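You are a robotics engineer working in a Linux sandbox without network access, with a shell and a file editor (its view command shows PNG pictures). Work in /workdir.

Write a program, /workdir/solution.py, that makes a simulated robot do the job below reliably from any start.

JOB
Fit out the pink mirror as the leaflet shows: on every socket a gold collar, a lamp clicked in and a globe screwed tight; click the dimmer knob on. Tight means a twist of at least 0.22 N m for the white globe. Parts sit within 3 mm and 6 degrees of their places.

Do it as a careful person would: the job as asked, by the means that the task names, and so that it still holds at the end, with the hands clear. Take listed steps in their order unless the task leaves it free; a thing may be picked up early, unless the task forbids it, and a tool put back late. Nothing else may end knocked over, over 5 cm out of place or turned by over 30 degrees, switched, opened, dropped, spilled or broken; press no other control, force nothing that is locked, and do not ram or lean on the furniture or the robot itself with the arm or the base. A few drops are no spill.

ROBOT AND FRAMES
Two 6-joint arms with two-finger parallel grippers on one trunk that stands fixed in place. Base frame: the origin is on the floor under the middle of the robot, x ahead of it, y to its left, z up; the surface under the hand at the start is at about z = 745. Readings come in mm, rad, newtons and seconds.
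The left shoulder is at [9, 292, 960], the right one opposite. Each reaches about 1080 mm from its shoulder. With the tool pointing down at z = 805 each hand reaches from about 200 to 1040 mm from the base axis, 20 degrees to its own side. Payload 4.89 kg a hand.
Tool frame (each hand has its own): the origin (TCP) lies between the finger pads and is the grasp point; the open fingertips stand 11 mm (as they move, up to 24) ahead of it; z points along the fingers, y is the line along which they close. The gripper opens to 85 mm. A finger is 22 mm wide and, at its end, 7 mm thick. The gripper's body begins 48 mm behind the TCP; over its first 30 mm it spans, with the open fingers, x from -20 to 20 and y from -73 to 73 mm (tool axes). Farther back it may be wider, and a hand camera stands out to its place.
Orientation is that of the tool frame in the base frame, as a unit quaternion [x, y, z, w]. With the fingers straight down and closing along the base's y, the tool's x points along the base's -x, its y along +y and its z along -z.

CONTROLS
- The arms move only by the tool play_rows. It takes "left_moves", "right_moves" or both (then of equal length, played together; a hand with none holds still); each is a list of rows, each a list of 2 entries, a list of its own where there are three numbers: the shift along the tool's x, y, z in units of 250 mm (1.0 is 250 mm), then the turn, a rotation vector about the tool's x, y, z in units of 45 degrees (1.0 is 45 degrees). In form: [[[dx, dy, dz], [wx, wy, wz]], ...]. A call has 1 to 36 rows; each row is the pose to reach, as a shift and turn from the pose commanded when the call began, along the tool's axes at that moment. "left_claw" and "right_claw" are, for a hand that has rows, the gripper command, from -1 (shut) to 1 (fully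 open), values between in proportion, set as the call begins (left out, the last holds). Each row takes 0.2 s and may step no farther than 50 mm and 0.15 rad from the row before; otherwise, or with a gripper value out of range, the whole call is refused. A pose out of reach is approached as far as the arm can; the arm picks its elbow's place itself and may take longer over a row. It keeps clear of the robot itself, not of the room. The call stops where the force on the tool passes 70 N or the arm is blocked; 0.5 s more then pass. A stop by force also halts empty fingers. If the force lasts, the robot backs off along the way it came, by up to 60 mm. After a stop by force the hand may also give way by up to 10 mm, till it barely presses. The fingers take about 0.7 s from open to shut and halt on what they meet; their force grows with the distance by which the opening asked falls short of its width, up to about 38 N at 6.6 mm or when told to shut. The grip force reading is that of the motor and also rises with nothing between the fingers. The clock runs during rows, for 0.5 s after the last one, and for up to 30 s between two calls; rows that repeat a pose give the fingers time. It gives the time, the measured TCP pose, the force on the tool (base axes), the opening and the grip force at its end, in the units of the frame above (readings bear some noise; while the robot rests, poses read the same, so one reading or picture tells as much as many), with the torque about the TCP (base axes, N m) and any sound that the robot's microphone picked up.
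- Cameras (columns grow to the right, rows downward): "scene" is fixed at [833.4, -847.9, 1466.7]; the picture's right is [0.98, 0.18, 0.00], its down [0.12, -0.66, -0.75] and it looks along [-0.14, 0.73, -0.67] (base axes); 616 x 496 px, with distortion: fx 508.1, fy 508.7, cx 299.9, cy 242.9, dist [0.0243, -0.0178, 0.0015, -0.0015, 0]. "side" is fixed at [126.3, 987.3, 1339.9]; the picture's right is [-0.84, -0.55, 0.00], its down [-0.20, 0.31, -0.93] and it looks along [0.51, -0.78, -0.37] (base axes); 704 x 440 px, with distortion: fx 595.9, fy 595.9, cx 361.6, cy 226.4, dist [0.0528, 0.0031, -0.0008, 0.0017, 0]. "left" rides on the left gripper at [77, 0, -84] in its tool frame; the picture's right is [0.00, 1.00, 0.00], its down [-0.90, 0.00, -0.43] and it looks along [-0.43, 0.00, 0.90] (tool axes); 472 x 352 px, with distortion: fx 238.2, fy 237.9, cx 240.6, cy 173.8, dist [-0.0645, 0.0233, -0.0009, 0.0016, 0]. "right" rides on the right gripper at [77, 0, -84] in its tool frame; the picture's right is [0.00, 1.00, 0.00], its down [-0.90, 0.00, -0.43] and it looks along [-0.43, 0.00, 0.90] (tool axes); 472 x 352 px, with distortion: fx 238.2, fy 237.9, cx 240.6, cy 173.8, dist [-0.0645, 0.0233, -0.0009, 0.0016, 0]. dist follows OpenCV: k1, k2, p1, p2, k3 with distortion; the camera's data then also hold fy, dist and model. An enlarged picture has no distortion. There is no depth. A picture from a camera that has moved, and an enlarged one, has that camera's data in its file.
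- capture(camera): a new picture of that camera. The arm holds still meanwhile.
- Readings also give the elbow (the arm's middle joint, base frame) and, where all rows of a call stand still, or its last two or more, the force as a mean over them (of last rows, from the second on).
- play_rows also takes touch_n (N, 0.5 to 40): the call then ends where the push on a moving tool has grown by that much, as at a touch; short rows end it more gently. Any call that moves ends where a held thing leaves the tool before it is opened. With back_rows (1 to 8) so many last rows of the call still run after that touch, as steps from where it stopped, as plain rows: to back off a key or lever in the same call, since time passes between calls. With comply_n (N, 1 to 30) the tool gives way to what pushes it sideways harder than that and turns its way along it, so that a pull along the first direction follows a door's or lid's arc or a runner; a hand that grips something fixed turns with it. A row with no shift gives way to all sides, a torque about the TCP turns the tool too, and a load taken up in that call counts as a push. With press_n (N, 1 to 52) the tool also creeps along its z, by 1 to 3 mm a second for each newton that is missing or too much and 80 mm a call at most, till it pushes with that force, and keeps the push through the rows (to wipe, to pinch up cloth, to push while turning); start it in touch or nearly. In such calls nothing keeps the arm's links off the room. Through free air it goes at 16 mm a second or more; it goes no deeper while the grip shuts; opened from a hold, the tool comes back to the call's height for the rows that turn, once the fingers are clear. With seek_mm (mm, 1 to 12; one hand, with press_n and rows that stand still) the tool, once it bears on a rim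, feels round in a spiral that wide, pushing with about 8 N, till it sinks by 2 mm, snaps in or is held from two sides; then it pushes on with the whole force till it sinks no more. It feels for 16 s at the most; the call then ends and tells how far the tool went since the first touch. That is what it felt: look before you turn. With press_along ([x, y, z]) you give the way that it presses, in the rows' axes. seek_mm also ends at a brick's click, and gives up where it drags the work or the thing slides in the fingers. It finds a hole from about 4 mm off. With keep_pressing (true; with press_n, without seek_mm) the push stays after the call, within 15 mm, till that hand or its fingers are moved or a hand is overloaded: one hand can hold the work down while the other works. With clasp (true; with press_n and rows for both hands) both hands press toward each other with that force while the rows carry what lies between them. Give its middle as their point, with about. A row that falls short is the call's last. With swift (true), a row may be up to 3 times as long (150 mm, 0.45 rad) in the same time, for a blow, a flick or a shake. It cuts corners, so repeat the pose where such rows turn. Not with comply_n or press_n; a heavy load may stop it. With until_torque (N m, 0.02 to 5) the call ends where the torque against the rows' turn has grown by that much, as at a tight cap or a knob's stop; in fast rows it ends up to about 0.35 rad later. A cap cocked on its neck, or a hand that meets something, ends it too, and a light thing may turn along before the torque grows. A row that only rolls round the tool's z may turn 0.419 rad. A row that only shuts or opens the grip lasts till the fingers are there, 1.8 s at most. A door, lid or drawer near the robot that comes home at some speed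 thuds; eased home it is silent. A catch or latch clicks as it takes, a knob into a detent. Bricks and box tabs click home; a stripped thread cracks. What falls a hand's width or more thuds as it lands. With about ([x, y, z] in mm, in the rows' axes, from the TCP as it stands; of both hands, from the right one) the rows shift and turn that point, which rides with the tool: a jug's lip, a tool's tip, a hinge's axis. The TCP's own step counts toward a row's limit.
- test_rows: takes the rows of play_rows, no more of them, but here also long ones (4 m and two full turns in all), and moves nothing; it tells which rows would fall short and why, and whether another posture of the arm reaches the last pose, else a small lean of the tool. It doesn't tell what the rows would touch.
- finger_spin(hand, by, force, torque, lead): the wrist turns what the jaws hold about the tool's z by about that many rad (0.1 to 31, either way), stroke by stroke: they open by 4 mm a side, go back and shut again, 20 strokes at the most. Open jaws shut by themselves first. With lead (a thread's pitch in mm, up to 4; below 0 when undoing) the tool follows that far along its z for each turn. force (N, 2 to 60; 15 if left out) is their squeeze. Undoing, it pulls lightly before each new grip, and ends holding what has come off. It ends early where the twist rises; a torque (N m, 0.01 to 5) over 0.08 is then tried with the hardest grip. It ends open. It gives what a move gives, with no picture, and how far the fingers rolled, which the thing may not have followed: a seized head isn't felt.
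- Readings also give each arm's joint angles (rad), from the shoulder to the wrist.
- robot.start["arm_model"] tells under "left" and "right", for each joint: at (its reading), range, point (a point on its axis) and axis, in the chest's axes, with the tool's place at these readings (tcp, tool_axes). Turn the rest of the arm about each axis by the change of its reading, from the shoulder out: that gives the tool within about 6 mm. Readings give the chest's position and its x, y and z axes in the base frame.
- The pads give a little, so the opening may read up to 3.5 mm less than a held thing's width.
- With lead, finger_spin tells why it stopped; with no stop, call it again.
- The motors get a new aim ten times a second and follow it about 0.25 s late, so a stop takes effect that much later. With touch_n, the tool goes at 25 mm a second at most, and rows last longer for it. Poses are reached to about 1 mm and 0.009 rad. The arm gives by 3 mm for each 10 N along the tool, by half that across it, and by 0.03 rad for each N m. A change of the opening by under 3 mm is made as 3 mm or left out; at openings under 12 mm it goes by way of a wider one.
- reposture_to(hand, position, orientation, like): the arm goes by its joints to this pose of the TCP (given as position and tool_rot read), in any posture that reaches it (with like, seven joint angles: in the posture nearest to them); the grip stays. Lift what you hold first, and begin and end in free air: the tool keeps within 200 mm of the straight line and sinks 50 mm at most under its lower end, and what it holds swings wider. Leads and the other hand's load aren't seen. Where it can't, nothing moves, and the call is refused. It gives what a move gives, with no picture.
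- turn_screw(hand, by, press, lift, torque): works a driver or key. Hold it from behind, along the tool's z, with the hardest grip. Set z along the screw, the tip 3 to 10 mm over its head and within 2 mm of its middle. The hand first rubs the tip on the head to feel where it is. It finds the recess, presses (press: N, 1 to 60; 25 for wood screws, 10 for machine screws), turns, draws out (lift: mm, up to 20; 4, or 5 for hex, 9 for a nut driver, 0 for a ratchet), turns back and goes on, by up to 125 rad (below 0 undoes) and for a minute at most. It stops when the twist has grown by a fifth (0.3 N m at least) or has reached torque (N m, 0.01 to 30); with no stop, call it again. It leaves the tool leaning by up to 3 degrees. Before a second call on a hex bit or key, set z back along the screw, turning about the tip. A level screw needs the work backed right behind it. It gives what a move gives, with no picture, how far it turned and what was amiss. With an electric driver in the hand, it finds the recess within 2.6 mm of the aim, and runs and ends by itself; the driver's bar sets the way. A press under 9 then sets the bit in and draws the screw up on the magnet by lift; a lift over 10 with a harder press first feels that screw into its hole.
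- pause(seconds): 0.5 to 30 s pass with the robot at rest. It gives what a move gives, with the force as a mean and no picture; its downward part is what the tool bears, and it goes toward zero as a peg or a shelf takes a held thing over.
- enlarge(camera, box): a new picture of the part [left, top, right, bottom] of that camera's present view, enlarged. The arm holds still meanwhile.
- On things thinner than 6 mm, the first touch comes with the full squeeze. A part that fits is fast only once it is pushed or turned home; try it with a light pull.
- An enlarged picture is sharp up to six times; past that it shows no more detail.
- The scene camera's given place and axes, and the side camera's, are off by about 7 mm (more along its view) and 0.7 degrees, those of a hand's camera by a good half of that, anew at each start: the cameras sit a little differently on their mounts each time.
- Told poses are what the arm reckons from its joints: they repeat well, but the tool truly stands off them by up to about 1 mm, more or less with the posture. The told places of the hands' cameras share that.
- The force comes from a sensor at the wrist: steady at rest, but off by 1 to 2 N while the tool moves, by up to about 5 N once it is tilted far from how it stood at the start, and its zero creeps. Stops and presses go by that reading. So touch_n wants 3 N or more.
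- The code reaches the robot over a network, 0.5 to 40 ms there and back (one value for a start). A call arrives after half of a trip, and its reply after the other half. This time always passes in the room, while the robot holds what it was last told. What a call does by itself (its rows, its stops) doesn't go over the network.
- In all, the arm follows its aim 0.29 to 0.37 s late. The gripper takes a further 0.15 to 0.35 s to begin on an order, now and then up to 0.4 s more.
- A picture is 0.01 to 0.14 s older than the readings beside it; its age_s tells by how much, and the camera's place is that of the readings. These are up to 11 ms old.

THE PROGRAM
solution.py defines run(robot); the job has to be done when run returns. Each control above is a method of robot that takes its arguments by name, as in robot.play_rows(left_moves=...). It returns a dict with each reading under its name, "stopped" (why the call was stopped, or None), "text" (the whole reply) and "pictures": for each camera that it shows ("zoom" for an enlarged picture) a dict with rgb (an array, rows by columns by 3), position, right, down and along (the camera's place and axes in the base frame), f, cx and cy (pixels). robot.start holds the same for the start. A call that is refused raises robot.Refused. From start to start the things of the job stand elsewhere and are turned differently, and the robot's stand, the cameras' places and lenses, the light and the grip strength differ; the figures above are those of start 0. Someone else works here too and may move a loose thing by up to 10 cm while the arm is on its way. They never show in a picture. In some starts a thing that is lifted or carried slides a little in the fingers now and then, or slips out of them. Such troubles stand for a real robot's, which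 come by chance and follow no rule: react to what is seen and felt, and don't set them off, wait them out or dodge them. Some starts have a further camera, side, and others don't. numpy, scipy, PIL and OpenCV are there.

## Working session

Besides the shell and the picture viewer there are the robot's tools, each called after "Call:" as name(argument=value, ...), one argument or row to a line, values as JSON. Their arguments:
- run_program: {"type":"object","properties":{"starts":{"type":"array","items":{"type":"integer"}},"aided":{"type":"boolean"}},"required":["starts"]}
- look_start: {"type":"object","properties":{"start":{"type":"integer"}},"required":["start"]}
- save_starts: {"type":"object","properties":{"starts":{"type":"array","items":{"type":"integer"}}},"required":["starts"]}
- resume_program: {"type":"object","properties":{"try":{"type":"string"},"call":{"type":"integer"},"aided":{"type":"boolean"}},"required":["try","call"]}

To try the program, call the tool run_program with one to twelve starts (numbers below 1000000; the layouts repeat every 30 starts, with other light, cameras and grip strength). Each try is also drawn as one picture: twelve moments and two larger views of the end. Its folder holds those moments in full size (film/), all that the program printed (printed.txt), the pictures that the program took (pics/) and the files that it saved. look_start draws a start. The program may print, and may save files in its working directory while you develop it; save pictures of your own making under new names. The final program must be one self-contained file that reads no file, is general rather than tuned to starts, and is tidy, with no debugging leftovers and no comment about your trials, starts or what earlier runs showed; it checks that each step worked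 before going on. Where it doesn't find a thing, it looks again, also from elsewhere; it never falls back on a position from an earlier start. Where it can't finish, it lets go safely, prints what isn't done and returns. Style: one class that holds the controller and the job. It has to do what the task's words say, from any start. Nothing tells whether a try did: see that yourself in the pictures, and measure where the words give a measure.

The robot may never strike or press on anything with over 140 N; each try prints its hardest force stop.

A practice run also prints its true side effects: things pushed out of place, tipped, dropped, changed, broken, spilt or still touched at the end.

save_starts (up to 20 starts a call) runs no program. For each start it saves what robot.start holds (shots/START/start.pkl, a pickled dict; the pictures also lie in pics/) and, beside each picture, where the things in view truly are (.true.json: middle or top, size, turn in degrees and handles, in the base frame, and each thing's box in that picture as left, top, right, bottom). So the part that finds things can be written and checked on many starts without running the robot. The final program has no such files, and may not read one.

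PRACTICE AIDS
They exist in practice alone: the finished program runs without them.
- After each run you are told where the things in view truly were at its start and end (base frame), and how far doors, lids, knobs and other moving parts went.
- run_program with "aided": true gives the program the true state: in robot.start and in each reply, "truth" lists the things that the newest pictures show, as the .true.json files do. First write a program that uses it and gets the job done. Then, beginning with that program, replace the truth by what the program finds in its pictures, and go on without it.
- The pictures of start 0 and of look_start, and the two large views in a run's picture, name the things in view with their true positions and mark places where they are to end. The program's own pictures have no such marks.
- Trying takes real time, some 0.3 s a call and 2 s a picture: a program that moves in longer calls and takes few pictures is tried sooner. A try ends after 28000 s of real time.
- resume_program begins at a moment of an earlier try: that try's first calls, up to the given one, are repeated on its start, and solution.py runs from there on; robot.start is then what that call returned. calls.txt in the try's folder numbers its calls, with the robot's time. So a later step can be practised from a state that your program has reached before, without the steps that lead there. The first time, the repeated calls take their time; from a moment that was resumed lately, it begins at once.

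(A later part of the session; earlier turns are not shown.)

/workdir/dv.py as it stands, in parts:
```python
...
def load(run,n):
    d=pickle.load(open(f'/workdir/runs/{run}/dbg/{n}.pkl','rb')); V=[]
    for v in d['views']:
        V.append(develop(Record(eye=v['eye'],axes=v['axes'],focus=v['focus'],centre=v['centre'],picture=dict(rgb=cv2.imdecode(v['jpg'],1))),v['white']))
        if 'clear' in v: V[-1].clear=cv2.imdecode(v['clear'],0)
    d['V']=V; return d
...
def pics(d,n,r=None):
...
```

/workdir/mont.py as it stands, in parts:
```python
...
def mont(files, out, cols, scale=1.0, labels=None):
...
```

```bash
cd /workdir && sed -n 1,330p src/b_work.py
```

```text
    # ------------------------------------------------------------ planning

    def relief(self, thing, half=130):
        """A function that tells how high all else stands within a margin of points near a thing."""
        ground = thing.core + square(half, 2 * half + 1)
        heights = self.floor(ground).astype(np.float32)
        clouds = self.fixtures()
        for other in self.things:
            if other is not thing:
                clouds.append(placed(other, SKINS[other.kind]))
                if other.kind == "lamp" and other.R[2, 2] > 0.9:
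                    clouds.append(other.p + 1.3 * STUMP)  # the holder that it stands in
        cloud = np.vstack(clouds)
        cells = np.rint(cloud[:, :2] - ground[0, 0, :2]).astype(int)
        keep = ((cells >= 0) & (cells <= 2 * half)).all(1)
        np.maximum.at(heights, tuple(cells[keep].T), cloud[keep, 2])

        def height(points, margin):
            disc = cv2.getStructuringElement(cv2.MORPH_ELLIPSE, (2 * margin + 1,) * 2)
            under = np.clip(np.rint(points[..., :2] - ground[0, 0, :2]).astype(int), 0, 2 * half)
            return cv2.dilate(heights, disc)[under[..., 0], under[..., 1]]

        return height

    def grips(self, thing):
        """Each hand's best grip on a thing for each use, weighed by how near it comes to others."""
        grips, height = ways_to_grip(thing.kind, thing.R[:, 2]), self.relief(thing)
        points = np.array([thing.p + grip.offset + hand_outline(grip.width, grip.opening) @ grip.R.T
                           for grip in grips])
        costs = np.array([grip.cost for grip in grips])
        for margin, penalty in ((-8, 200), (-2, CLASH + 1), (2, 4), (7, 4)):
            costs += penalty * self.in_leaflet(points, margin).any(1)
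        for margin, air, penalty, rate in ((1, 0.6, CLASH + 1, 5), (2, 0.9, 4, 0),
                                           (4, 0.9, 1.5, 0)):
            depth = (height(points, margin) + air - points[..., 2]).max(1)
            costs += (depth > 0) * (penalty + rate * depth)
        return [grip for hand in HANDS for grip in self.within_reach(hand, thing, grips, costs)]

    def within_reach(self, hand, thing, grips, costs):
        """Of these grips on a thing, the cheapest for each use that the hand can get to."""
        outward, best, too_far = self.outward(hand, thing.core), {}, set()
        if apart(thing.core, self.foot(OTHER[hand])) < ELBOW_ROOM or not any(
                self.reaches(hand, thing.core + UP * 60, frame(lean * outward - UP, -outward))
                for lean in (0, 0.7)):
            return []
        costs = costs + 0.3 * np.array([grip.R[:, 0] @ outward for grip in grips])
        for index in np.argsort(costs):
            grip = grips[index]
            if costs[index] > 150 or len(best) == 2:
                break
            if grip.use not in best and grip.R.tobytes() not in too_far:
                p, way = thing.p + grip.offset, grip.R[:, 2] if grip.use == "fit" else -UP
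                if self.reaches(hand, p - way * 50, grip.R):
                    best[grip.use] = altered(grip, hand=hand, thing=thing, p=p, way=way,
                                             cost=costs[index])
                else:
                    too_far.add(grip.R.tobytes())
        return list(best.values())

    def serves(self, hand, place):
        """Whether this hand can work upright on a place of the mirror."""
        above = at_height(self.post(place).p, self.level + CLEAR["globe"] + 43)
        return self.reaches(hand, above, self.downward(hand, above))

    def choose(self, things, places):
        """The best grip on any of these things, with the place that its part is to go to.

        Its place is None if the part must first be set down elsewhere.
        """
        served = {hand: [place for place in places if self.serves(hand, place)] for hand in HANDS}
        options = [grip for thing in things for grip in self.grips(thing)]
        if not options:
            for thing in things:
                thing.failures += 2
            raise RuntimeError(f"no {things[0].kind} can be reached")
        for grip in options:
            grip.fitter = OTHER[grip.hand] if grip.use == "pass" else grip.hand
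            grip.place = None
            if grip.use != "shift" and served[grip.fitter]:
                grip.place = max(served[grip.fitter], key=lambda place: (
                    place not in served[OTHER[grip.fitter]], self.post(place).p[0]))

        def cost(grip):
            thing = grip.thing
            if grip.place is None:
                detour = 20 + 20 * (thing.kind == "lamp" and grip.use == "fit")
            else:
                rivals = sum(other.fitter == grip.fitter and other.place is not None
                             for other in options)
                detour = 0.7 * rivals - 4 * (grip.place not in served[OTHER[grip.fitter]])
            return (grip.cost + detour + 12 * thing.failures + 100 * max(0, 0.45 - thing.quality)
                    - 40 * within(thing.core, self.mirror))

        return min(options, key=cost)

    def free_spots(self, near):
        """Level, open spots that both hands reach, the handiest first."""
        grid = lattice(np.arange(-self.mat.half[0] - 100, 60, 10), np.arange(-400, 401, 10))
        spots = placed(self.mat, grid.reshape(-1, 3))
        spots[:, 2] = self.floor(spots, 48)
        good = (spots[:, 2] == self.floor(spots, -32)) & ~within(spots, self.mirror, 60)
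        for hand in HANDS:
            distance = apart(spots, self.foot(hand))
            good &= (distance > ELBOW_ROOM + 20) & (distance < 860)
        room = np.min([apart(spots, thing.core) - RADIUS[thing.kind] for thing in self.things]
                      + [np.full(len(spots), 60.0)], 0)
        cost = apart(spots, near) + 8 * (self.level - spots[:, 2]) + 30 * (60 - room)
        return spots[good][np.argsort(cost[good])]

    # ------------------------------------------------------------ picking up and setting down

    def part(self, hand):
        """The pose of the part in this hand."""
        return compose(self.pose(hand), self.held[hand])

    def tool_for(self, hand, origin, R):
        """The pose of the tool, turned like R, that has the held part's origin at this point."""
        return Record(p=origin - R @ self.held[hand].p, R=R)

    def close_on(self, hand, kind, pose, width):
        """Shut the fingers on a part that has this pose and should be this wide."""
        self.set_grip(hand, 0)
        if abs(self.width(hand) - width) > 4:
            raise RuntimeError(f"the {hand} hand did not get the {kind}")
        part = relative(self.pose(hand), pose)
        self.held[hand] = altered(part, kind=kind, width=self.width(hand))

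    def check_hold(self, hand):
        if abs(self.width(hand) - self.held[hand].width) > 4.5:
            raise RuntimeError(f"the {self.held[hand].kind} is no longer properly held")

    def let_go(self, hand, back=45.0):
        """Open a little and back off along the fingers."""
        self.held[hand] = None
        self.set_grip(hand, max(self.width(hand) + 13, 32))
        tool = self.aim[hand] = self.pose(hand)
        self.move(hand, self.nearest(hand, tool.p - tool.R[:, 2] * back, tool.R), rest=1)

    def pick(self, grip):
        """Look once more from just over a part, feel down to it, grip it and lift it."""
        hand, thing, shape = grip.hand, grip.thing, UNTINTED[grip.thing.kind]
        self.travel(hand, shifted(grip, -grip.way * 48), grip.opening, rest=2)
        views = [self.look(hand, thing.core, 50)]
        seen = fit(shape, views, *scatter(thing, square(2, 3)), (2, 1, 0.6),
                   (0.02, 0.02, 30, 3000, 3000, 300))
        shift = (core_of(seen, shape) - thing.core) * [1, 1, 0]
        if seen.quality < 0.25 or closure(shape, views, seen) < 0.3 or np.linalg.norm(shift) > 4:
            raise RuntimeError(f"the {thing.kind} is not where it was")
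        if self.feel(hand, grip.p + shift):
            if np.linalg.norm(self.pose(hand).p - grip.p - shift) > 2.5:
                raise RuntimeError(f"the fingers met something beside the {thing.kind}")
            self.slide(hand, -grip.way * 0.6)
        self.close_on(hand, thing.kind, shifted(thing, shift), grip.width)
        part = self.held[hand]
        middle = np.clip((relative(self.pose(hand), grip).p - part.p) @ part.R[:, 2], 0, shape.core)
        part.p[1] = -part.R[1, 2] * (shape.core if shape.ball else middle)  # the pads centre it
        self.things = [other for other in self.things if other is not thing]
        self.move(hand, shifted(self.aim[hand], UP * 45))
        self.check_hold(hand)

    def pushes(self, hand, thing, by):
        """The ways in which shut fingers can push a thing this far, with what each costs."""
        height, body = self.relief(thing), placed(thing, SKINS[thing.kind][::5])
        for way in heading(turns(24)):
            side = np.cross(UP, way)
            R = frame(-UP, side if side @ self.outward(hand, thing.core) < 0 else -side)
            path = np.outer(np.linspace(0, by + 4, 8), way)[:, None]
            ahead = (body - thing.core)[np.abs((body - thing.core) @ side) < 12] @ way
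            start = thing.core + way * (ahead.min() - 11.5)
            fingers = start + path + hand_outline(0, 0) @ R.T
            start[2] += (height(fingers, 2) + 0.8 - fingers[..., 2]).max()
            bite = body[:, 2].max() - start[2] + fingertip(0)
            if (bite > 3 and (height(body + path[2:], 1) < body[:, 2] + 3).all()
                    and not self.in_leaflet(fingers, 1).any()
                    and self.reaches(hand, start + UP * 40, R)):
                around = thing.core + way * by + circle(RADIUS[thing.kind] + 20, 0, 24)
                crowding = np.mean(height(around, 4) > body[:, 2].min() + 4)
                yield Record(p=start, R=R, way=way,
                             cost=20 * crowding - min(bite, 8) + 0.5 * abs(way @ thing.R[:, 2]))

    def nudge(self, hand, thing, by=25.0):
        """Push a hemmed-in part toward open ground, and tell whether there was a way to."""
        push = min(self.pushes(hand, thing, by), key=lambda push: push.cost, default=None)
        if push is None:
            return False
        self.travel(hand, shifted(push, UP * 40), 0)
        if self.feel(hand, push.p):
            self.slide(hand, UP)
        self.slide(hand, push.way * (by + 4), 4, touch_n=15)
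        self.move(hand, shifted(self.aim[hand], UP * 45 - push.way * 2))
        thing.p, thing.core, thing.failures = thing.p + push.way * by, thing.core + push.way * by, 0
        return True

    def set_down(self, hand):
        """Lay the held part on a free spot, the way that it would rest."""
        part, spots = self.held[hand], self.free_spots(self.pose(hand).p)
        shape, width = SHAPES[part.kind], round(part.width)
        body = np.vstack([placed(part, SKINS[part.kind]), hand_outline(width, width)])
        for _ in range(3):
            if not len(spots):
                break
            place, R = spots[0], self.downward(hand, spots[0])
            axis = R @ part.R[:, 2]
            lying = unit(axis * [1, 1, 0]) + UP * (0.14 if shape.ball else 0)
            turn = swing(axis, UP if axis[2] > 0.7 else lying)
            R = rot(turn / max(1, np.linalg.norm(turn) / 0.65)) @ R
            goal = at_height(place - R @ core_of(part, shape), place[2] - (body @ R[2]).min())
            self.travel(hand, Record(p=goal + UP * 45, R=R))
            if self.feel(hand, goal - UP * 7) and self.pose(hand).p[2] < goal[2] + 7:
                laid = self.part(hand)
                self.things.append(altered(laid, kind=part.kind, core=core_of(laid, shape),
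                                           quality=0.6, failures=0))
                self.slide(hand, UP * 0.5)
                self.let_go(hand)
                return
            spots = spots[apart(spots, place) > 70]
        raise RuntimeError(f"there is no free spot for the {part.kind}")

    # ------------------------------------------------------------ parts in the hand

    def look_at_held(self, camera, hand):
        kind = self.held[hand].kind
        middle = placed(self.part(hand), UP * (SHAPES[kind].core - 5))
        return self.look(camera, middle, 1.2 * RADIUS[kind] + 24)

    def update_held(self, hand, seen):
        if seen.quality < 0.25:
            raise RuntimeError(f"the {self.held[hand].kind} is not seen in the {hand} hand")
        vars(self.held[hand]).update(vars(relative(self.pose(hand), seen)))

    def gauge(self, hand):
        """Measure the part in a hand with both cameras, and return the other camera's view.

        The two arms reckon a little differently, so that view is shifted until both agree. Of a
        globe, the ball is found first and then its neck, which may point anywhere.
        """
        kind, part, axes = self.held[hand].kind, self.part(hand), self.pose(hand).R.T
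        shape = BALL if kind == "globe" else UNTINTED[kind]
        own, other = (self.look_at_held(camera, hand) for camera in (hand, OTHER[hand]))
        across = unit(np.cross(own.eye - part.p, other.eye - part.p))
        others = [altered(other, eye=other.eye + across * slip) for slip in range(-3, 4)]
        tried = scatter(part, square(4, 3)[..., :2] @ axes[::2],
                        np.outer([0, 0.25, -0.25], axes[1]), shape.core)
        seen, other = max(((fit(shape, [own, view], *tried, (3.5, 2, 1, 0.5)), view)
                           for view in others), key=lambda each: each[0].quality)
        if kind == "globe":
            tried = scatter(part, core_of(seen, shape) - core_of(part, shape),
                            square(1.1, 17).reshape(-1, 3) @ part.R.T, shape.core)
            seen = fit(UNTINTED[kind], [own, other], *tried, (3, 2, 2, 2))
        self.update_held(hand, seen)
        return other

    def find_blade(self, hand, view):
        """Measure which way a held lamp's blade faces, and tell whether the view shows its end."""
        lamp = self.part(hand)
        tried = scatter(lamp, np.zeros(3), np.outer(turns(18) / 2, lamp.R[:, 2]))
        blade = fit(BLADED_LAMP, [view], *tried, (1.2, 0.7, 0.4, 0.4), (0.3, 0.3, 0.3, 30, 30, 30))
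        self.held[hand].R = self.pose(hand).R.T @ frame(lamp.R[:, 2], blade.R[:, 0])
        along, across, _ = np.abs((view.eye - blade.p) @ blade.R)
        return across < 1.2 * along

    def gauge_for_fitting(self, hand):
        """Measure a part that is held along its axis. A lamp is rolled to show its blade end on."""
        view, tool = self.gauge(hand), self.aim[hand]
        if self.held[hand].kind == "lamp" and not self.find_blade(hand, view):
            roll = spin(-np.copysign(1.4, tool.R[2, 1]))
            self.move(hand, Record(p=tool.p, R=tool.R @ roll), rest=2)
            self.find_blade(hand, self.gauge(hand))

    def has_slid(self, hand):
        """Measure the part with the hand's own camera, and tell whether it moved in the fingers."""
        kind, part, axes = self.held[hand].kind, self.part(hand), self.pose(hand).R.T
        shape = UNTINTED[kind]
        tilts = [0] if kind in ("lamp", "globe") else [0, 0.15, -0.15, 0.35, -0.35]
        tried = scatter(part, np.outer([0, 3, -3], axes[0]), np.outer(tilts, axes[1]), shape.core)
        seen = fit(shape, [self.look_at_held(hand, hand)], *tried, (3.5, 2, 1, 0.5),
                   (0.02, 0.02, 10 if kind == "lamp" else 0.02, 200, 200, 1e6))
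        self.update_held(hand, seen)
        return (np.linalg.norm(axes[::2] @ (seen.p - part.p)) > (5 if kind == "globe" else 2.6)
                or angle(seen.R[:, 2], part.R[:, 2]) > 0.07)

    def meeting(self, side_hand, spread):
        """Where the hands meet, and the two directions, this far apart, in which they point."""
        point = np.array([max(420, self.mirror.p[0] - 175), 0, self.level + 135])
        lean = SIDE[side_hand] * spread / 2
        return point, *(np.array([0, way * np.sin(lean), -np.cos(lean)]) for way in (-1, 1))

    def show(self, hand):
        """Hold a part that is gripped along its axis up to the other hand's camera."""
        viewer = OTHER[hand]
        point, toward, across = self.meeting(viewer, np.pi / 2)
        self.travel(hand, self.tool_for(hand, point, frame(across, BACK) @ spin(self.variation())))
        viewpoint = Record(p=point - toward * 55, R=frame(toward, across))
        self.move(viewer, *self.route(viewer, viewpoint), opening=85, rest=3)
        self.check_hold(hand)
        self.gauge_for_fitting(hand)

    def hand_over(self, giver):
        """Let the other hand take the part from its top, along its axis."""
        taker, part = OTHER[giver], self.held[giver]
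        width, depth, opening = {"lamp": (13.5, 37.3, 30), "globe": (44, 40, 62),
                                 "knob": (25, 33, 40)}[part.kind]
        point, toward, across = self.meeting(giver, angle(UP, -part.R[:, 2]))
        offered = frame(toward, across) @ frame(UP, -part.R[:, 2]).T
        self.travel(giver, self.tool_for(giver, point, offered))
        self.check_hold(giver)
        standby = Record(p=point - across * (depth + 55), R=frame(across, BACK))
        self.move(taker, *self.route(taker, standby), opening=opening, rest=3)
        self.check_hold(giver)
        self.gauge(giver)
        if part.kind != "globe":  # the taker's fingertips must stop short of the giver's
            corners = np.array([(x, 0, z) for x in (-11, 11)
                                for z in (fingertip(part.width), part.p[2] - 22)])
            depth = max(depth, ((corners - part.p) @ part.R[:, 2]).max() + 1.5 + fingertip(width))
        seen = self.part(giver)
        if (not 1.3 < angle(UP, -part.R[:, 2]) < 2.3 or depth > 44
                or angle(-seen.R[:, 2], across) > 0.45):
            raise RuntimeError(f"the {part.kind} lies badly in the {giver} hand")
        grasp = Record(p=placed(seen, UP * depth), R=frame(-seen.R[:, 2], BACK))
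        self.settle(taker, grasp, touch_n=8)
        self.close_on(taker, part.kind, seen, width)
        self.held[giver] = None
        self.set_grip(giver, part.width + 20)
        self.move(giver, shifted(self.aim[giver], -toward * (45 if part.kind == "globe" else 30)),
                  opening=85, rest=2)
        self.check_hold(taker)
        self.gauge_for_fitting(taker)

    # ------------------------------------------------------------ fitting
```

```bash
cd /workdir && sed -n 331,640p src/b_work.py; cat src/c_run.py src/dev.py src/d_survey.py src/d_full.py
```

```text
    def upright(self, hand, R):
        """The turn of the tool next to R with the held part upright and a blade along its slot."""
        part = self.held[hand]
        R = rot(swing(R @ part.R[:, 2], UP)) @ R
        if part.kind == "lamp":
            R = spin(wrapped(bearing(self.mirror.R[:, 1]) - bearing(R @ part.R[:, 0]), np.pi)) @ R
        return R

    def hover(self, hand, place, shape, rise=0.0):
        """Go over a place and return the middle of the shape that stands this high over its top."""
        for _ in range(2):
            post = shifted(self.post(place), UP * rise)
            R = self.downward(hand, post.p, 1.3 * (shape is LAMP_ON_SOCKET) + self.variation())
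            if self.held[hand]:
                R = frame(-UP, self.upright(hand, R)[:, 0])
            above = at_height(post.p, self.level + TRAVEL) - R[:, 0] * 20
            self.travel(hand, self.nearest(hand, above, R), rest=2)
            view = self.look(hand, core_of(post, shape), 36)
            seen = fit(shape, [view], *scatter(post, square(4, 5)), (1.5, 0.8, 0.4), FLAT)
            if seen.quality > 0.3 and apart(seen.p, post.p) < 7:
                self.mirror.p = self.mirror.p + (seen.p - post.p) * [0.5, 0.5, 0]
                return seen.p
            self.relocate_mirror(hand)
            if not self.serves(hand, place):
                break
        raise RuntimeError("the place on the mirror was not found")

    def line_up(self, hand, place):
        """Bring the held part upright to just over its place, and return the middle of that."""
        part = self.held[hand]
        target = {"globe": LAMP_ON_SOCKET, "knob": SHAFT}.get(part.kind, SOCKET)
        for last in (False, False, True):
            middle = self.hover(hand, place, target)
            self.check_hold(hand)
            if not self.has_slid(hand) or part.kind in ("collar", "knob") or last:
                break
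            self.show(hand)
        if angle(part.R[:, 2], -UP) > 0.45:
            raise RuntimeError(f"the {part.kind} has tipped in the fingers")
        R = self.upright(hand, self.aim[hand].R)
        goal = self.tool_for(hand, at_height(middle, self.level + CLEAR[part.kind]), R)
        self.settle(hand, self.nearest(hand, goal.p + UP * 8, R), goal)
        return middle

    def short_of_home(self, hand):
        return self.part(hand).p[2] - self.level - HOME[self.held[hand].kind]

    def lower(self, hand, step):
        """Let the held part down until it touches, and return how far it is then from home."""
        self.feel(hand, self.pose(hand).p - UP * (self.short_of_home(hand) + 3), step)
        return self.short_of_home(hand)

    def press(self, hand, force, **options):
        """Push the held part straight down, ease off again, and tell whether it clicked."""
        R = self.aim[hand].R
        reply = self.play(hand, [self.aim[hand]] * 12, press_n=force,
                          press_along=(-UP @ R).tolist(), **options)
        give = max(0, reply[hand + "_wrist_force"][2]) / 4.0
        self.aim[hand] = Record(p=self.pose(hand).p - UP * give, R=R)
        self.slide(hand, UP * give)
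        return any(sound in reply["text"].partition("heard")[2] for sound in ("snap", "click"))

    def is_on(self, hand, kind, middle):
        """Whether the camera sees a part at home on the place with this middle."""
        shape, home = SHAPES[kind], self.seat(kind, middle)
        view = self.look(hand, core_of(home, shape), RADIUS[kind] + 25)
        seen = fit(shape, [view], *scatter(home, square(2, 3)), (2, 1, 0.6), FLAT)
        return seen.quality > 0.28 and apart(seen.p, middle) < 2.5

    def seat_collar(self, hand, place):
        """Lower a collar round a socket, and tell whether it went down."""
        middle = self.line_up(hand, place)
        if self.lower(hand, 5) > 4:
            self.press(hand, 8, seek_mm=4)
            if self.lower(hand, 5) > 4:
                return False
        self.let_go(hand)
        if not self.is_on(hand, "collar", middle):
            raise RuntimeError("the collar does not sit on its socket")
        self.fitted["collar"].add(place)
        return True

    def click_in(self, hand, place):
        """Press a lamp or the knob home. If no click is heard, try it with a light pull."""
        self.line_up(hand, place)
        self.lower(hand, 2)
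        clicked = self.press(hand, 25) or self.press(hand, 32, seek_mm=3)
        if not clicked:
            start = self.pose(hand).p
            clicked = (self.short_of_home(hand) < 2.5 and self.feel(hand, start + UP * 7, 1)
                       and self.pose(hand).p[2] < start[2] + 2)
        if clicked:
            self.fitted[self.held[hand].kind].add(place)
            self.let_go(hand)
        return clicked

    def set_globe_on(self, hand, place):
        """Lower a globe onto its thread and screw it down; tell whether it found the thread."""
        middle = self.line_up(hand, place)
        if self.lower(hand, 5) > 9:
            self.press(hand, 8, seek_mm=4)
            if self.lower(hand, 2) > 9:
                return False
        self.held[hand] = None
        self.fitted["globe"].add(place)
        self.slack_globes.add(place)
        self.screw_tight(hand, place, middle)
        return True

    def wrist_room(self, hand):
        """How far the wrist can still roll clockwise, as seen from above."""
        return WRIST - self.arms[hand].sense * self.now[hand + "_joint angles"][6]

    def roll(self, hand, by, step, rest=0, **options):
        """Roll the tool clockwise about its own axis, following the thread."""
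        count = int(abs(by) / step) + 1
        poses = [compose(self.aim[hand], Record(p=UP * PITCH * turn / (2 * np.pi), R=spin(turn)))
                 for turn in np.arange(1, count + 1) * by / count]
        return self.play(hand, poses + poses[-1:] * rest, **options)

    def wind_back(self, hand):
        self.roll(hand, self.wrist_room(hand) - 2 * WRIST, 0.415)

    def regrip(self, hand, middle, squeeze):
        """Open, wind back and close again, upright and centred; tell whether a globe is felt."""
        self.set_grip(hand, 56)
        self.move(hand, Record(p=at_height(middle, self.level + HOME["globe"] + 42),
                               R=frame(-UP, self.aim[hand].R[:, 0])))
        self.wind_back(hand)
        self.set_grip(hand, 44 - squeeze)
        return 41 < self.width(hand) < 48

    def tighten(self, hand):
        """Turn on in small steps, and tell whether the globe withstood the twist that is wanted."""
        twist = 0.0
        for _ in range(10):
            if self.wrist_room(hand) < 0:
                break
            reply = self.roll(hand, 0.1 if 0 < twist < 0.2 else 0.05, 0.04, rest=1)
            twist = reply[hand + "_torque"][2]
            if twist > TIGHT:
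                return True
        return False

    def screw_tight(self, hand, place, middle):
        """Screw down a globe that sits on its socket. A light grip bounds the twist on it.

        A globe that binds before it can be down is eased back once.
        """
        squeeze, tight, eased = 5.5, False, False
        for stroke in range(9):
            if not self.regrip(hand, middle, squeeze):
                self.fitted["globe"].discard(place)
                self.slack_globes.discard(place)
                raise RuntimeError("the globe is not on its socket")
            step = 0.415 if stroke < 3 else 0.2
            binds = self.roll(hand, self.wrist_room(hand), step, until_torque=0.2)["stopped"]
            if binds and stroke < 2 and not eased:
                self.wind_back(hand)
                eased = True
            elif binds and self.tighten(hand):
                tight = True
                break
            squeeze += 1.5 * (stroke > 2)
        self.let_go(hand)
        if not (tight and self.is_on(hand, "globe", middle)):
            raise RuntimeError("the globe is not screwed home")
        self.slack_globes.discard(place)

    def install(self, hand, place):
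        """Put the held part on its place. If it won't go, lift it, measure it and try again."""
        kind = self.held[hand].kind
        put_on = {"collar": self.seat_collar, "globe": self.set_globe_on}.get(kind, self.click_in)
        for _ in range(3):
            if put_on(hand, place):
                return
            self.mishaps += 1
            self.move(hand, shifted(self.aim[hand], UP * 45))
            if kind in ("lamp", "globe"):
                self.show(hand)
        raise RuntimeError(f"the {kind} did not go home")

    # ------------------------------------------------------------ the job

    def pull_mirror(self, far):
        """Draw the mirror 20 mm nearer, by the socket opposite a place that is out of reach."""
        self.pulls += 1
        tops = [self.post(place).p for place in range(6)]
        away = self.outward(nearer_hand(self.post(far).p), self.post(far).p)
        top = min(tops, key=lambda top: unit(top - self.mirror.p) @ away)
        hand = nearer_hand(top)
        self.travel(hand, Record(p=top + UP * 65, R=self.downward(hand, top)), 70)
        if self.feel(hand, top + UP * 15):
            raise RuntimeError("the fingers met something beside the socket")
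        self.set_grip(hand, 0)
        self.slide(hand, unit((top - self.mirror.p) * [1, 1, 0]) * 21, 2, touch_n=35)
        self.let_go(hand, 60)
        self.relocate_mirror(hand)

    def fit_one(self, kind):
        """Fit one more part of a kind, or move one to where it can be fitted from."""
        places = self.vacant(kind)
        for place in places + list(self.slack_globes):
            hands = [hand for hand in HANDS if self.serves(hand, place)]
            if not hands and self.pulls < 2:
                self.pull_mirror(place)
                return
            if hands and place in self.slack_globes:
                rise = HOME["globe"] + 2 - SOCKET_TOP
                middle = self.hover(hands[0], place, SHAPES["globe"], rise)
                self.screw_tight(hands[0], place, middle)
                return
        if not any(thing.failures < 3 for thing in self.loose(kind)):
            self.search(kind, self.mirror.p)
        if not self.loose(kind):
            raise RuntimeError(f"no {kind} was found")
        grip = self.choose(self.loose(kind), places)
        wanted = grip.thing
        wanted.failures += 1
        there = [thing for thing in self.close_up(grip.hand, wanted)
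                 if thing.kind == kind and apart(thing.core, wanted.core) < 30]
        if not there:
            raise RuntimeError(f"the {kind} is no longer there")
        grip = self.choose(there, places)
        if (grip.cost > CLASH or wanted.failures % 3 == 0) and self.nudge(grip.hand, grip.thing):
            return
        self.pick(grip)
        if grip.place is None:
            self.set_down(grip.hand)
            return
        if grip.use == "pass":
            self.hand_over(grip.hand)
        elif kind in ("lamp", "globe"):
            self.show(grip.hand)
        self.install(grip.fitter, grip.place)

    def free_hands(self):
        """Set down what the hands still hold, open them and draw them back."""
        for hand in sorted(HANDS, key=lambda hand: self.held[hand] is not None):
            self.aim[hand] = self.pose(hand)
            if self.held[hand] and self.width(hand) > 6:
                try:
                    self.set_down(hand)
                    continue
                except RuntimeError as trouble:
                    print(f"Letting go: {trouble}")
            if self.held[hand] or self.aim[hand].p[2] < self.level + TRAVEL + 20:
                self.let_go(hand)

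    def attempt(self, step, *arguments):
        """Take a step, and tell whether it went without a mishap."""
        try:
            step(*arguments)
            return True
        except (RuntimeError, ValueError, self.robot.Refused) as trouble:
            print(f"Mishap: {trouble}")
            self.mishaps += 1
            return False

    def fit_all(self, kind):
        """Fit every part of a kind, and tell whether that succeeded."""
        for _ in range(4 * len(PLACES[kind]) + 6):
            if not self.attempt(self.fit_one, kind):
                near = min((self.pose(hand).p for hand in HANDS), key=lambda p: abs(p[1]))
                self.attempt(self.free_hands)
                if len(self.loose(kind)) < len(self.vacant(kind)):
                    self.attempt(self.search, kind, near)
            if not self.vacant(kind) and not self.slack_globes:
                return True
        return False

    def work(self):
        """Do the whole job, draw both hands clear and tell how it went."""
        done = False
        for _ in range(3):
            if self.attempt(self.prepare):
                done = all(self.fit_all(kind) for kind in PLACES)
                break
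            self.attempt(self.free_hands)
        for hand in HANDS:
            self.attempt(self.park, hand)
        if done:
            print("The mirror is fitted out.")
        else:
            missing = ", ".join(f"{len(self.vacant(kind))} {kind}(s)" for kind in PLACES)
            print(f"Not done: {missing} still to fit, {len(self.slack_globes)} globe(s) not tight.")


def run(robot):
    MirrorFitter(robot).work()


# ================================================================ DEV ONLY
import pickle, time, copy, sys, os, glob, traceback
np.set_printoptions(precision=1, suppress=True, linewidth=200)
LOG = open('log.txt', 'w', buffering=1)
class Spy:
    def __init__(s, robot):
        s.r = robot; s.start = robot.start; s.Refused = robot.Refused; s.n = 0; s.t = robot.start['t']; s.real = 0; s.truth = robot.start.get('truth')
    def __getattr__(s, name):
        def f(**kw):
            t0 = time.time(); r = getattr(s.r, name)(**kw); s.n += 1; s.real += time.time() - t0
            s.t = r.get('t', s.t); s.truth = r.get('truth', s.truth)
            if name not in ('enlarge', 'capture'):
                h = 'left' if 'left_moves' in kw or kw.get('hand') == 'left' else 'right'
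                extra = [l for l in r['text'].split('\n') if l != r['stopped'] and not l.startswith(('t:', 'stops so far', 'left_', 'right_', 'chest', 'left joints', 'right joints'))]
                fr = sys._getframe(1); st = []
                while fr and fr.f_code.co_name not in ('fit_one', 'run', 'work', 'g'):
                    if fr.f_code.co_name not in ('call', 'play', 'g', 'move', 'slide'): st.append(fr.f_code.co_name)
                    fr = fr.f_back
                opts = ' '.join('%s=%s' % (k.replace('left_', '').replace('right_', ''), round(v, 2) if isinstance(v, float) else v) for k, v in kw.items() if 'moves' not in k and k != 'press_along')
                LOG.write('  #%d t%.1f r%.1f %s %s n%d %s p%s F%s T%s w%s/%.0f q%.2f %s %s\n' % (s.n, s.t, time.time() - t0, '<'.join(st[:2]), h[0], len(kw.get(h + '_moves', [])), opts, r[h + '_position'], r[h + '_wrist_force'], r[h + '_torque'][2], r[h + '_width'], r[h + '_gripper_force'], r[h + '_joint angles'][6], (r['stopped'] or '')[:75].replace('stopped in ', '').replace(' hand): the', ')'), extra or ''))
            return r
        return f
os.makedirs('dbg', exist_ok=True); os.makedirs('ck', exist_ok=True)
_fit = fit; SPY = []; NF = [0]
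def slim(v):
    return dict(jpg=cv2.imencode('.jpg', v.picture['rgb'], [cv2.IMWRITE_JPEG_QUALITY, 97, cv2.IMWRITE_JPEG_SAMPLING_FACTOR, cv2.IMWRITE_JPEG_SAMPLING_FACTOR_444])[1], eye=v.eye, axes=v.axes, focus=v.focus, centre=v.centre, white=v.white, clear=cv2.imencode('.png', v.clear)[1])
_develop = develop
def develop(view, white):
    view.white = white; return _develop(view, white)
def fit(shape, views, p, R, reaches, *hold):
    r = _fit(shape, views, p, R, reaches, *hold); who = sys._getframe(1).f_code.co_name
    def dump(who=who):
        name = [k for k, v in dict(SHAPES, BLADED_LAMP=BLADED_LAMP, SOCKET=SOCKET, LAMP_ON_SOCKET=LAMP_ON_SOCKET, SHAFT=SHAFT, GLASS=GLASS).items() if v is shape]; name = (name + [k for k, v in UNTINTED.items() if v is shape] + ['?'])[0]
        NF[0] += 1; p0 = np.reshape(p, (-1, 3)).mean(0); R0 = np.reshape(R, (-1, 3, 3))[0]
        LOG.write('  FIT%d %s %s q%.2f d%s tilt%.1f\n' % (NF[0], who, name, r.quality, r.p - p0, np.degrees(angle(r.R[:, 2], R0[:, 2]))))
        pickle.dump(dict(who=who, name=name, views=[slim(v) for v in views], p=p, R=R, reaches=reaches, hold=hold, r=r), open('dbg/%d.pkl' % NF[0], 'wb'))
    if who == '<genexpr>': LAST[id(r)] = (r, dump)
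    elif who not in ('recognise', 'resting', 'adjust_camera', 'find_mirror'): dump()
    return r
LAST = {}
def tilt(R): return np.degrees(angle(R[:, 2], UP))
class Dev(MirrorFitter):
    def note(s, *a): LOG.write('@t%.0f r%.0f ' % (s.robot.t, time.time() - s.T0) + ' '.join(map(str, a)) + '\n')
    def save(s):
        pickle.dump({k: v for k, v in vars(s).items() if k not in ('robot', 'T0')}, open('ck/%.1f.pkl' % s.now['t'], 'wb'))
    def take_stock(s, views, centre, half):
        new = super().take_stock(views, centre, half); NF[0] += 1
        pickle.dump(dict(who='stock', views=[slim(v) for v in views], centre=centre, half=half, things=new, level=s.level, mat=s.mat, mirror=s.mirror, fitted=s.fitted), open('dbg/%d.pkl' % NF[0], 'wb'))
        LOG.write('  STOCK%d ' % NF[0] + '; '.join('%s%s %.0f q%.2f' % (t.kind[0], t.core.round().astype(int), tilt(t.R), t.quality) for t in new) + '\n')
        return new
    def fit_all(s, kind):
        try: return super().fit_all(kind)
        except InterruptedError: s.note('GIVING UP'); return False
    def fit_one(s, kind):
        if s.mishaps > 11: raise InterruptedError
        s.save(); s.note('fit_one', kind, 'vacant', s.vacant(kind), 'known', len(s.loose(kind)), 'ck %.1f' % s.now['t'])
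        super().fit_one(kind)
    def pick(s, g):
        s.note('pick', g.thing.kind, g.thing.core, 'tilt %.0f' % tilt(g.thing.R), g.hand, g.use, 'cost %.1f lean %.0f open %.0f' % (g.cost, 180 - tilt(g.R), g.opening), 'place', g.place); super().pick(g); s.inhand(g.hand)
    def nudge(s, h, t):
        c = t.core.copy(); s.note('nudge', h, t.kind, c); r = super().nudge(h, t); s.note('nudged', r, t.core - c); return r
    def inhand(s, h): s.note('held', h, s.held[h].p, 'axis', (s.held[h].R[:, 2] * 57.3), 'blade %.0f' % np.degrees(bearing(s.held[h].R[:, 0])))
    def gauge_for_fitting(s, h): super().gauge_for_fitting(h); s.inhand(h)
    def update_held(s, h, seen):
        if id(seen) in LAST: LAST[id(seen)][1]('gauge')
        LAST.clear(); super().update_held(h, seen)
    def has_slid(s, h):
        r = super().has_slid(h); s.inhand(h)
        if r: s.note('SLID')
        return r
    def attempt(s, step, *a):
        def g():
            try: step(*a)
            except Exception as e: s.note('TROUBLE', type(e).__name__, e); raise
        return super().attempt(g)
    def line_up(s, h, place):
        m = super().line_up(h, place); s.note('middle', m, 'off', m - s.post(place).p); return m
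    def short_of_home(s, h):
        d = super().short_of_home(h); LOG.write('  short %.1f\n' % d); return d
    def install(s, h, place):
        s.save(); s.note('install', h, place, 'ck %.1f' % s.now['t']); super().install(h, place); s.note('DONE')
    def calibrate(s, h):
        super().calibrate(h); s.note('cal', h, s.arms[h].mount[:3], np.degrees(s.arms[h].mount[3:]), s.level, s.mirror.p, np.degrees(bearing(s.mirror.R[:, 0])))
def make(robot, src=None):
    spy = Spy(robot)
    if 'arm_model' in robot.start: j = Dev(spy)
    else:
        j = Dev.__new__(Dev); j.robot = spy
        f = min(glob.glob(f'/workdir/runs/{src}/ck/*.pkl'), key=lambda f: abs(float(os.path.basename(f)[:-4]) - robot.start['t']))
        print('resume', f, robot.start['t']); vars(j).update(pickle.load(open(f, 'rb')))
    j.T0 = time.time(); return j
def run(robot):
    j = make(robot); j.prepare()
    first = {k: len(j.loose(k)) for k in SHAPES}
    for kind in PLACES:
        if len(j.loose(kind)) < len(PLACES[kind]): j.search(kind, j.mirror.p)
    print('scan', list(first.values()), 'after search', [len(j.loose(k)) for k in SHAPES], 'served', [''.join(h[0] for h in HANDS if j.serves(h, p)) or '-' for p in range(7)])
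    def best(t): return min(j.grips(t), key=lambda g: g.cost, default=None)
    for t in list(j.things):
        if t.kind == 'holder' or not any(t is o for o in j.things): continue
        g = best(t)
        if g is None or g.cost > 6 or t.quality < 0.36: j.close_up(g.hand if g else nearer_hand(t.core), t)
    out = []
    for t in j.things:
        if t.kind == 'holder': continue
        g = best(t)
        if g is None or g.cost > 6: out.append('%s%s t%.0f q%.2f c%s' % (t.kind[0], t.core.round().astype(int), tilt(t.R), t.quality, 'NONE' if g is None else '%.0f%s' % (g.cost, g.use[0])))
    print('final', [len(j.loose(k)) for k in SHAPES], '; '.join(out))
    pickle.dump({k: v for k, v in vars(j).items() if k not in ('robot', 'T0')}, open('state.pkl', 'wb'))
def run(robot):
    j = make(robot); j.work(); print('sim', j.now['t'], 'real', round(time.time() - j.T0), 'mishaps', j.mishaps)
```

```bash
cd /workdir && grep STOCK runs/025_start137/log.txt | cut -c1-420; cat runs/025_start137/printed.txt; ls runs/025_start137 runs/025_start137/film; cat dv.py
```

```text
  STOCK1 
  STOCK2 g[ 693 -180  776] 82 q0.78; g[ 761 -191  784] 0 q0.75; g[ 757 -268  776] 82 q0.66
  STOCK3 g[ 761 -191  784] 0 q0.84; g[ 899 -292  766] 82 q0.79
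  STOCK4 g[ 795 -415  766] 82 q0.86; g[ 899 -293  766] 82 q0.81
  STOCK5 g[ 750 -439  766] 82 q0.71; g[ 758 -269  776] 82 q0.68; k[ 588 -300  762] 28 q0.64
  STOCK6 k[ 588 -303  761] 0 q0.69
  STOCK7 h[562 211 763] 0 q0.73; h[624 283 763] 0 q0.72; l[485 267 751] 93 q0.71; l[655 241 760] 93 q0.68; h[563 283 763] 0 q0.68; h[624 211 763] 0 q0.67; l[584 324 760] 93 q0.66; l[502 316 751] 93 q0.65
  STOCK8 h[563 283 763] 0 q0.83; h[563 211 763] 0 q0.77; l[645 337 760] 93 q0.76; c[780 283 759] 0 q0.74; h[625 355 763] 0 q0.74; c[710 272 759] 0 q0.73; l[584 325 760] 93 q0.73; c[797 216 759] 0 q0.72; h[625 283 763] 0 q0.70; l[655 241 760] 93 q0.67; c[705 211 760] 0 q0.67; h[625 211 763] 0 q0.63
  STOCK9 c[797 216 760] 0 q0.70; c[780 283 759] 0 q0.69
  STOCK10 c[757 361 759] 0 q0.63; c[836 372 751] 0 q0.59
  STOCK11 h[563 355 763] 0 q0.80; l[584 324 760] 93 q0.75; l[645 336 760] 93 q0.72; c[780 282 759] 0 q0.70; c[757 361 760] 0 q0.67; l[702 403 751] 93 q0.65; h[625 355 763] 0 q0.65; h[624 288 763] 0 q0.54
  STOCK12 l[501 316 751] 93 q0.77; h[562 283 763] 0 q0.73; l[584 324 760] 93 q0.69; h[624 282 763] 0 q0.64; h[562 355 763] 0 q0.62; h[620 357 763] 0 q0.34
  STOCK13 c[706 211 759] 0 q0.78
  STOCK14 c[706 211 759] 0 q0.79; c[797 216 759] 0 q0.78
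  STOCK15 
  STOCK16 h[625 210 763] 0 q0.76; h[563 210 763] 0 q0.73; l[655 241 760] 93 q0.73; g[ 692 -180  775] 82 q0.61
  STOCK17 
  STOCK18 h[563 210 763] 0 q0.79
  STOCK19 
  STOCK20 c[838 377 751] 0 q0.67; c[710 272 760] 0 q0.67; c[797 215 760] 0 q0.66; c[757 362 759] 0 q0.65; c[706 210 759] 0 q0.65; c[780 283 760] 0 q0.64; l[655 241 760] 93 q0.62; h[625 283 763] 0 q0.60; l[703 403 751] 93 q0.58; l[645 337 760] 93 q0.58; h[625 355 763] 0 q0.55
  STOCK21 g[ 899 -293  766] 82 q0.89; g[ 796 -415  766] 82 q0.82; g[ 694 -181  776] 82 q0.80; g[ 761 -191  784] 0 q0.73; k[ 585 -302  762] 28 q0.59; g[ 758 -269  776] 82 q0.57
  STOCK22 c[706 210 759] 0 q0.73; h[625 282 763] 0 q0.71; c[710 271 759] 0 q0.71; l[485 267 751] 93 q0.71; l[655 240 760] 93 q0.68; h[563 283 763] 0 q0.67; l[501 315 751] 93 q0.67; l[645 336 760] 93 q0.67; l[584 324 760] 93 q0.63; h[625 354 763] 0 q0.63; l[703 402 751] 93 q0.62; h[563 211 763] 0 q0.62; h[563 354 763] 0 q0.61; h[625 210 763] 0 q0.60
  STOCK23 k[ 588 -303  761] 0 q0.62
  STOCK24 l[485 266 751] 93 q0.67; l[502 315 751] 93 q0.63; h[556 211 763] 0 q0.34
  STOCK25 k[ 589 -303  760] 0 q0.63
  STOCK26 h[563 355 763] 0 q0.70; h[563 283 763] 0 q0.69; l[501 316 751] 93 q0.63; l[485 267 751] 93 q0.59; l[584 324 760] 93 q0.58
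  STOCK27 c[834 375 760] 0 q0.69
scan [6, 6, 5, 1, 6] after search [6, 6, 5, 1, 6] served ['lr', 'lr', 'lr', 'lr', 'lr', 'lr', 'lr']
final [6, 6, 5, 1, 6] l[501 316 751] t93 q0.63 c52s
runs/025_start137:
calls.txt
ck
dbg
film
film.png
log.txt
pics
printed.txt
solution.py
state.pkl

runs/025_start137/film:
00_0s.png
01_15s.png
02_32s.png
03_46s.png
04_65s.png
05_77s.png
06_96s.png
07_113s.png
08_140s.png
09_161s.png
10_194s.png
11_210s.png
"""dv.py run n1 n2 ... : montage of debug fits"""
import sys; sys.path.insert(0,'/workdir')
from t_det import *
import sol_t
def load(run,n):
    d=pickle.load(open(f'/workdir/runs/{run}/dbg/{n}.pkl','rb')); V=[]
    for v in d['views']:
        V.append(develop(Record(eye=v['eye'],axes=v['axes'],focus=v['focus'],centre=v['centre'],picture=dict(rgb=cv2.imdecode(v['jpg'],1))),v['white']))
        if 'clear' in v: V[-1].clear=cv2.imdecode(v['clear'],0)
    d['V']=V; return d
def shape_of(n): return SHAPES.get(n) or getattr(sol_t,n)
def pics(d,n,r=None):
    out=[]
    for v in d['V']:
        im=v.picture['rgb'][:,:,::-1].copy()
        if d['who']=='stock':
            for t in d['things']: draw(im,v,t.kind,t)
        else: draw(im,v,'x',r or d['r'],shape_of(d['name']))
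        cv2.putText(im,f"{n} {d['who']}",(4,16),0,.55,(0,255,255),1,cv2.LINE_AA); out.append(im)
    return out
if __name__=='__main__':
    ims=[]
    for a in sys.argv[2:]:
        for n in (range(int(a.split('-')[0]),int(a.split('-')[1])+1) if '-' in a else [int(a)]): ims+=pics(load(sys.argv[1],n),n)
    mont(ims,'v/a.png',min(4,len(ims)) if len(ims)<=12 else 5,1 if len(ims)<=12 else .8)
```

```bash
cd /workdir && python3 dv.py 025_start137 4 5 19 21 && cat t_det.py | head -50; grep -n "FIT\|STOCK" runs/025_start137/log.txt | head -12 | cut -c1-100
```

```text
import sys,pickle,time,os; sys.path.insert(0,'/workdir')
os.system('python3 /workdir/build.py dev && cp /workdir/solution.py /tmp/sol_t.py') if 0 else None
src=''.join(open(f'/workdir/src/{p}.py').read() for p in ('a_head','b_job','b_work'))
os.makedirs(f'/tmp/s{os.getpid()}',exist_ok=True); open(f'/tmp/s{os.getpid()}/sol_t.py','w').write(src); sys.path.insert(0,f'/tmp/s{os.getpid()}')
from sol_t import *
from mont import mont
from tr import truth
np.set_printoptions(precision=1,suppress=True,linewidth=200)
COL=dict(collar=(0,0,255),lamp=(255,0,255),globe=(0,0,255),knob=(0,255,0),holder=(255,255,0))
def draw(im,v,kind,t,shape=None):
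    L,_,s=outline(shape or SHAPES[kind],(t.R.T@(v.eye-t.p))[None])[:3]
    for u in project(v,L[s>0]@t.R.T+t.p): cv2.circle(im,tuple((u*16).astype(int)),10,COL.get(kind,(0,0,255)),-1,cv2.LINE_AA,4)
    u=project(v,t.p).astype(int); cv2.putText(im,'%d'%(t.quality*100),tuple(u+[8,-8]),0,.55,(0,255,255),1,cv2.LINE_AA)
def job(D):
    j=MirrorFitter(Record(start=D['start']))
    for k in('arms','level','mat','mirror'): setattr(j,k,D[k])
    return j
def views(j,r): return [develop(place_camera(p,j.arms[r['hand']].mount),j.arms[r['hand']].white) for p in r['pics']]
if __name__=='__main__':
    D=pickle.load(open(f'runs/{sys.argv[1]}/data.pkl','rb')); j=job(D); ims=[]
    a,b=map(int,sys.argv[2:4])
    for r in D['rec'][a:b]:
        V=views(j,r); j.things=[]; t0=time.time(); j.take_stock(V,r['centre'],r['half']); im=V[0].picture['rgb'][:,:,::-1].copy(); print('%.1f'%(time.time()-t0),end=' ')
        for t in j.things: draw(im,V[0],t.kind,t)
        ims.append(im)
    mont(ims,'v/a.png',4,1)
22:  STOCK1 
24:  STOCK2 g[ 693 -180  776] 82 q0.78; g[ 761 -191  784] 0 q0.75; g[ 757 -268  776] 82 q0.66
26:  STOCK3 g[ 761 -191  784] 0 q0.84; g[ 899 -292  766] 82 q0.79
28:  STOCK4 g[ 795 -415  766] 82 q0.86; g[ 899 -293  766] 82 q0.81
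30:  STOCK5 g[ 750 -439  766] 82 q0.71; g[ 758 -269  776] 82 q0.68; k[ 588 -300  762] 28 q0.64
32:  STOCK6 k[ 588 -303  761] 0 q0.69
35:  STOCK7 h[562 211 763] 0 q0.73; h[624 283 763] 0 q0.72; l[485 267 751] 93 q0.71; l[655 241 760] 
37:  STOCK8 h[563 283 763] 0 q0.83; h[563 211 763] 0 q0.77; l[645 337 760] 93 q0.76; c[780 283 759] 
39:  STOCK9 c[797 216 760] 0 q0.70; c[780 283 759] 0 q0.69
41:  STOCK10 c[757 361 759] 0 q0.63; c[836 372 751] 0 q0.59
43:  STOCK11 h[563 355 763] 0 q0.80; l[584 324 760] 93 q0.75; l[645 336 760] 93 q0.72; c[780 282 759
45:  STOCK12 l[501 316 751] 93 q0.77; h[562 283 763] 0 q0.73; l[584 324 760] 93 q0.69; h[624 282 763
```

View /workdir/v/a.png

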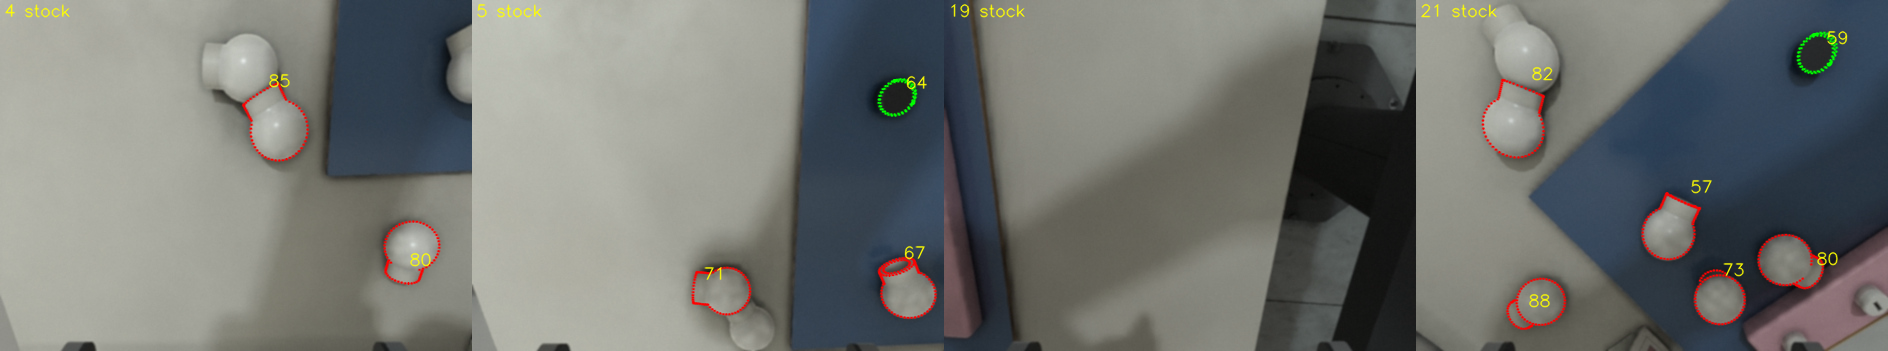

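```bash
cd /workdir && for r in 121 134; do echo == $r; grep -o "STOCK[0-9]*\|k\[[^]]*\] [0-9]* q[0-9.]*" runs/025_start$r/log.txt | tr '\n' ' '; echo; cat runs/025_start$r/printed.txt; done
```

```text
== 121
STOCK1 k[ 505 -257  761] 0 q0.71 STOCK2 STOCK3 STOCK4 STOCK5 STOCK6 k[ 502 -256  761] 0 q0.76 k[ 546 -705  754] 28 q0.44 STOCK7 STOCK8 STOCK9 STOCK10 STOCK11 STOCK12 
scan [6, 6, 6, 2, 6] after search [6, 6, 6, 2, 6] served ['lr', 'lr', 'lr', 'lr', 'lr', 'lr', 'lr']
final [6, 6, 6, 2, 6] 
== 134
STOCK1 k[ 469 -401  761] 0 q0.58 STOCK2 STOCK3 STOCK4 STOCK5 k[ 673 -808  754] 28 q0.35 STOCK6 k[ 468 -399  761] 0 q0.59 STOCK7 STOCK8 STOCK9 STOCK10 STOCK11 STOCK12 STOCK13 
scan [6, 6, 6, 2, 6] after search [6, 6, 6, 2, 6] served ['lr', 'lr', 'lr', 'lr', 'lr', 'lr', 'lr']
final [6, 6, 6, 1, 6] 
```

```bash
cd /workdir && python3 - <<'E'
import sys; sys.argv=['x']
from dv import *
ims=pics(load('025_start121',6),6)+pics(load('025_start134',5),5)+pics(load('025_start134',13),13)
mont(ims,'v/a.png',4,1)
E
```

```text
(no output)
```

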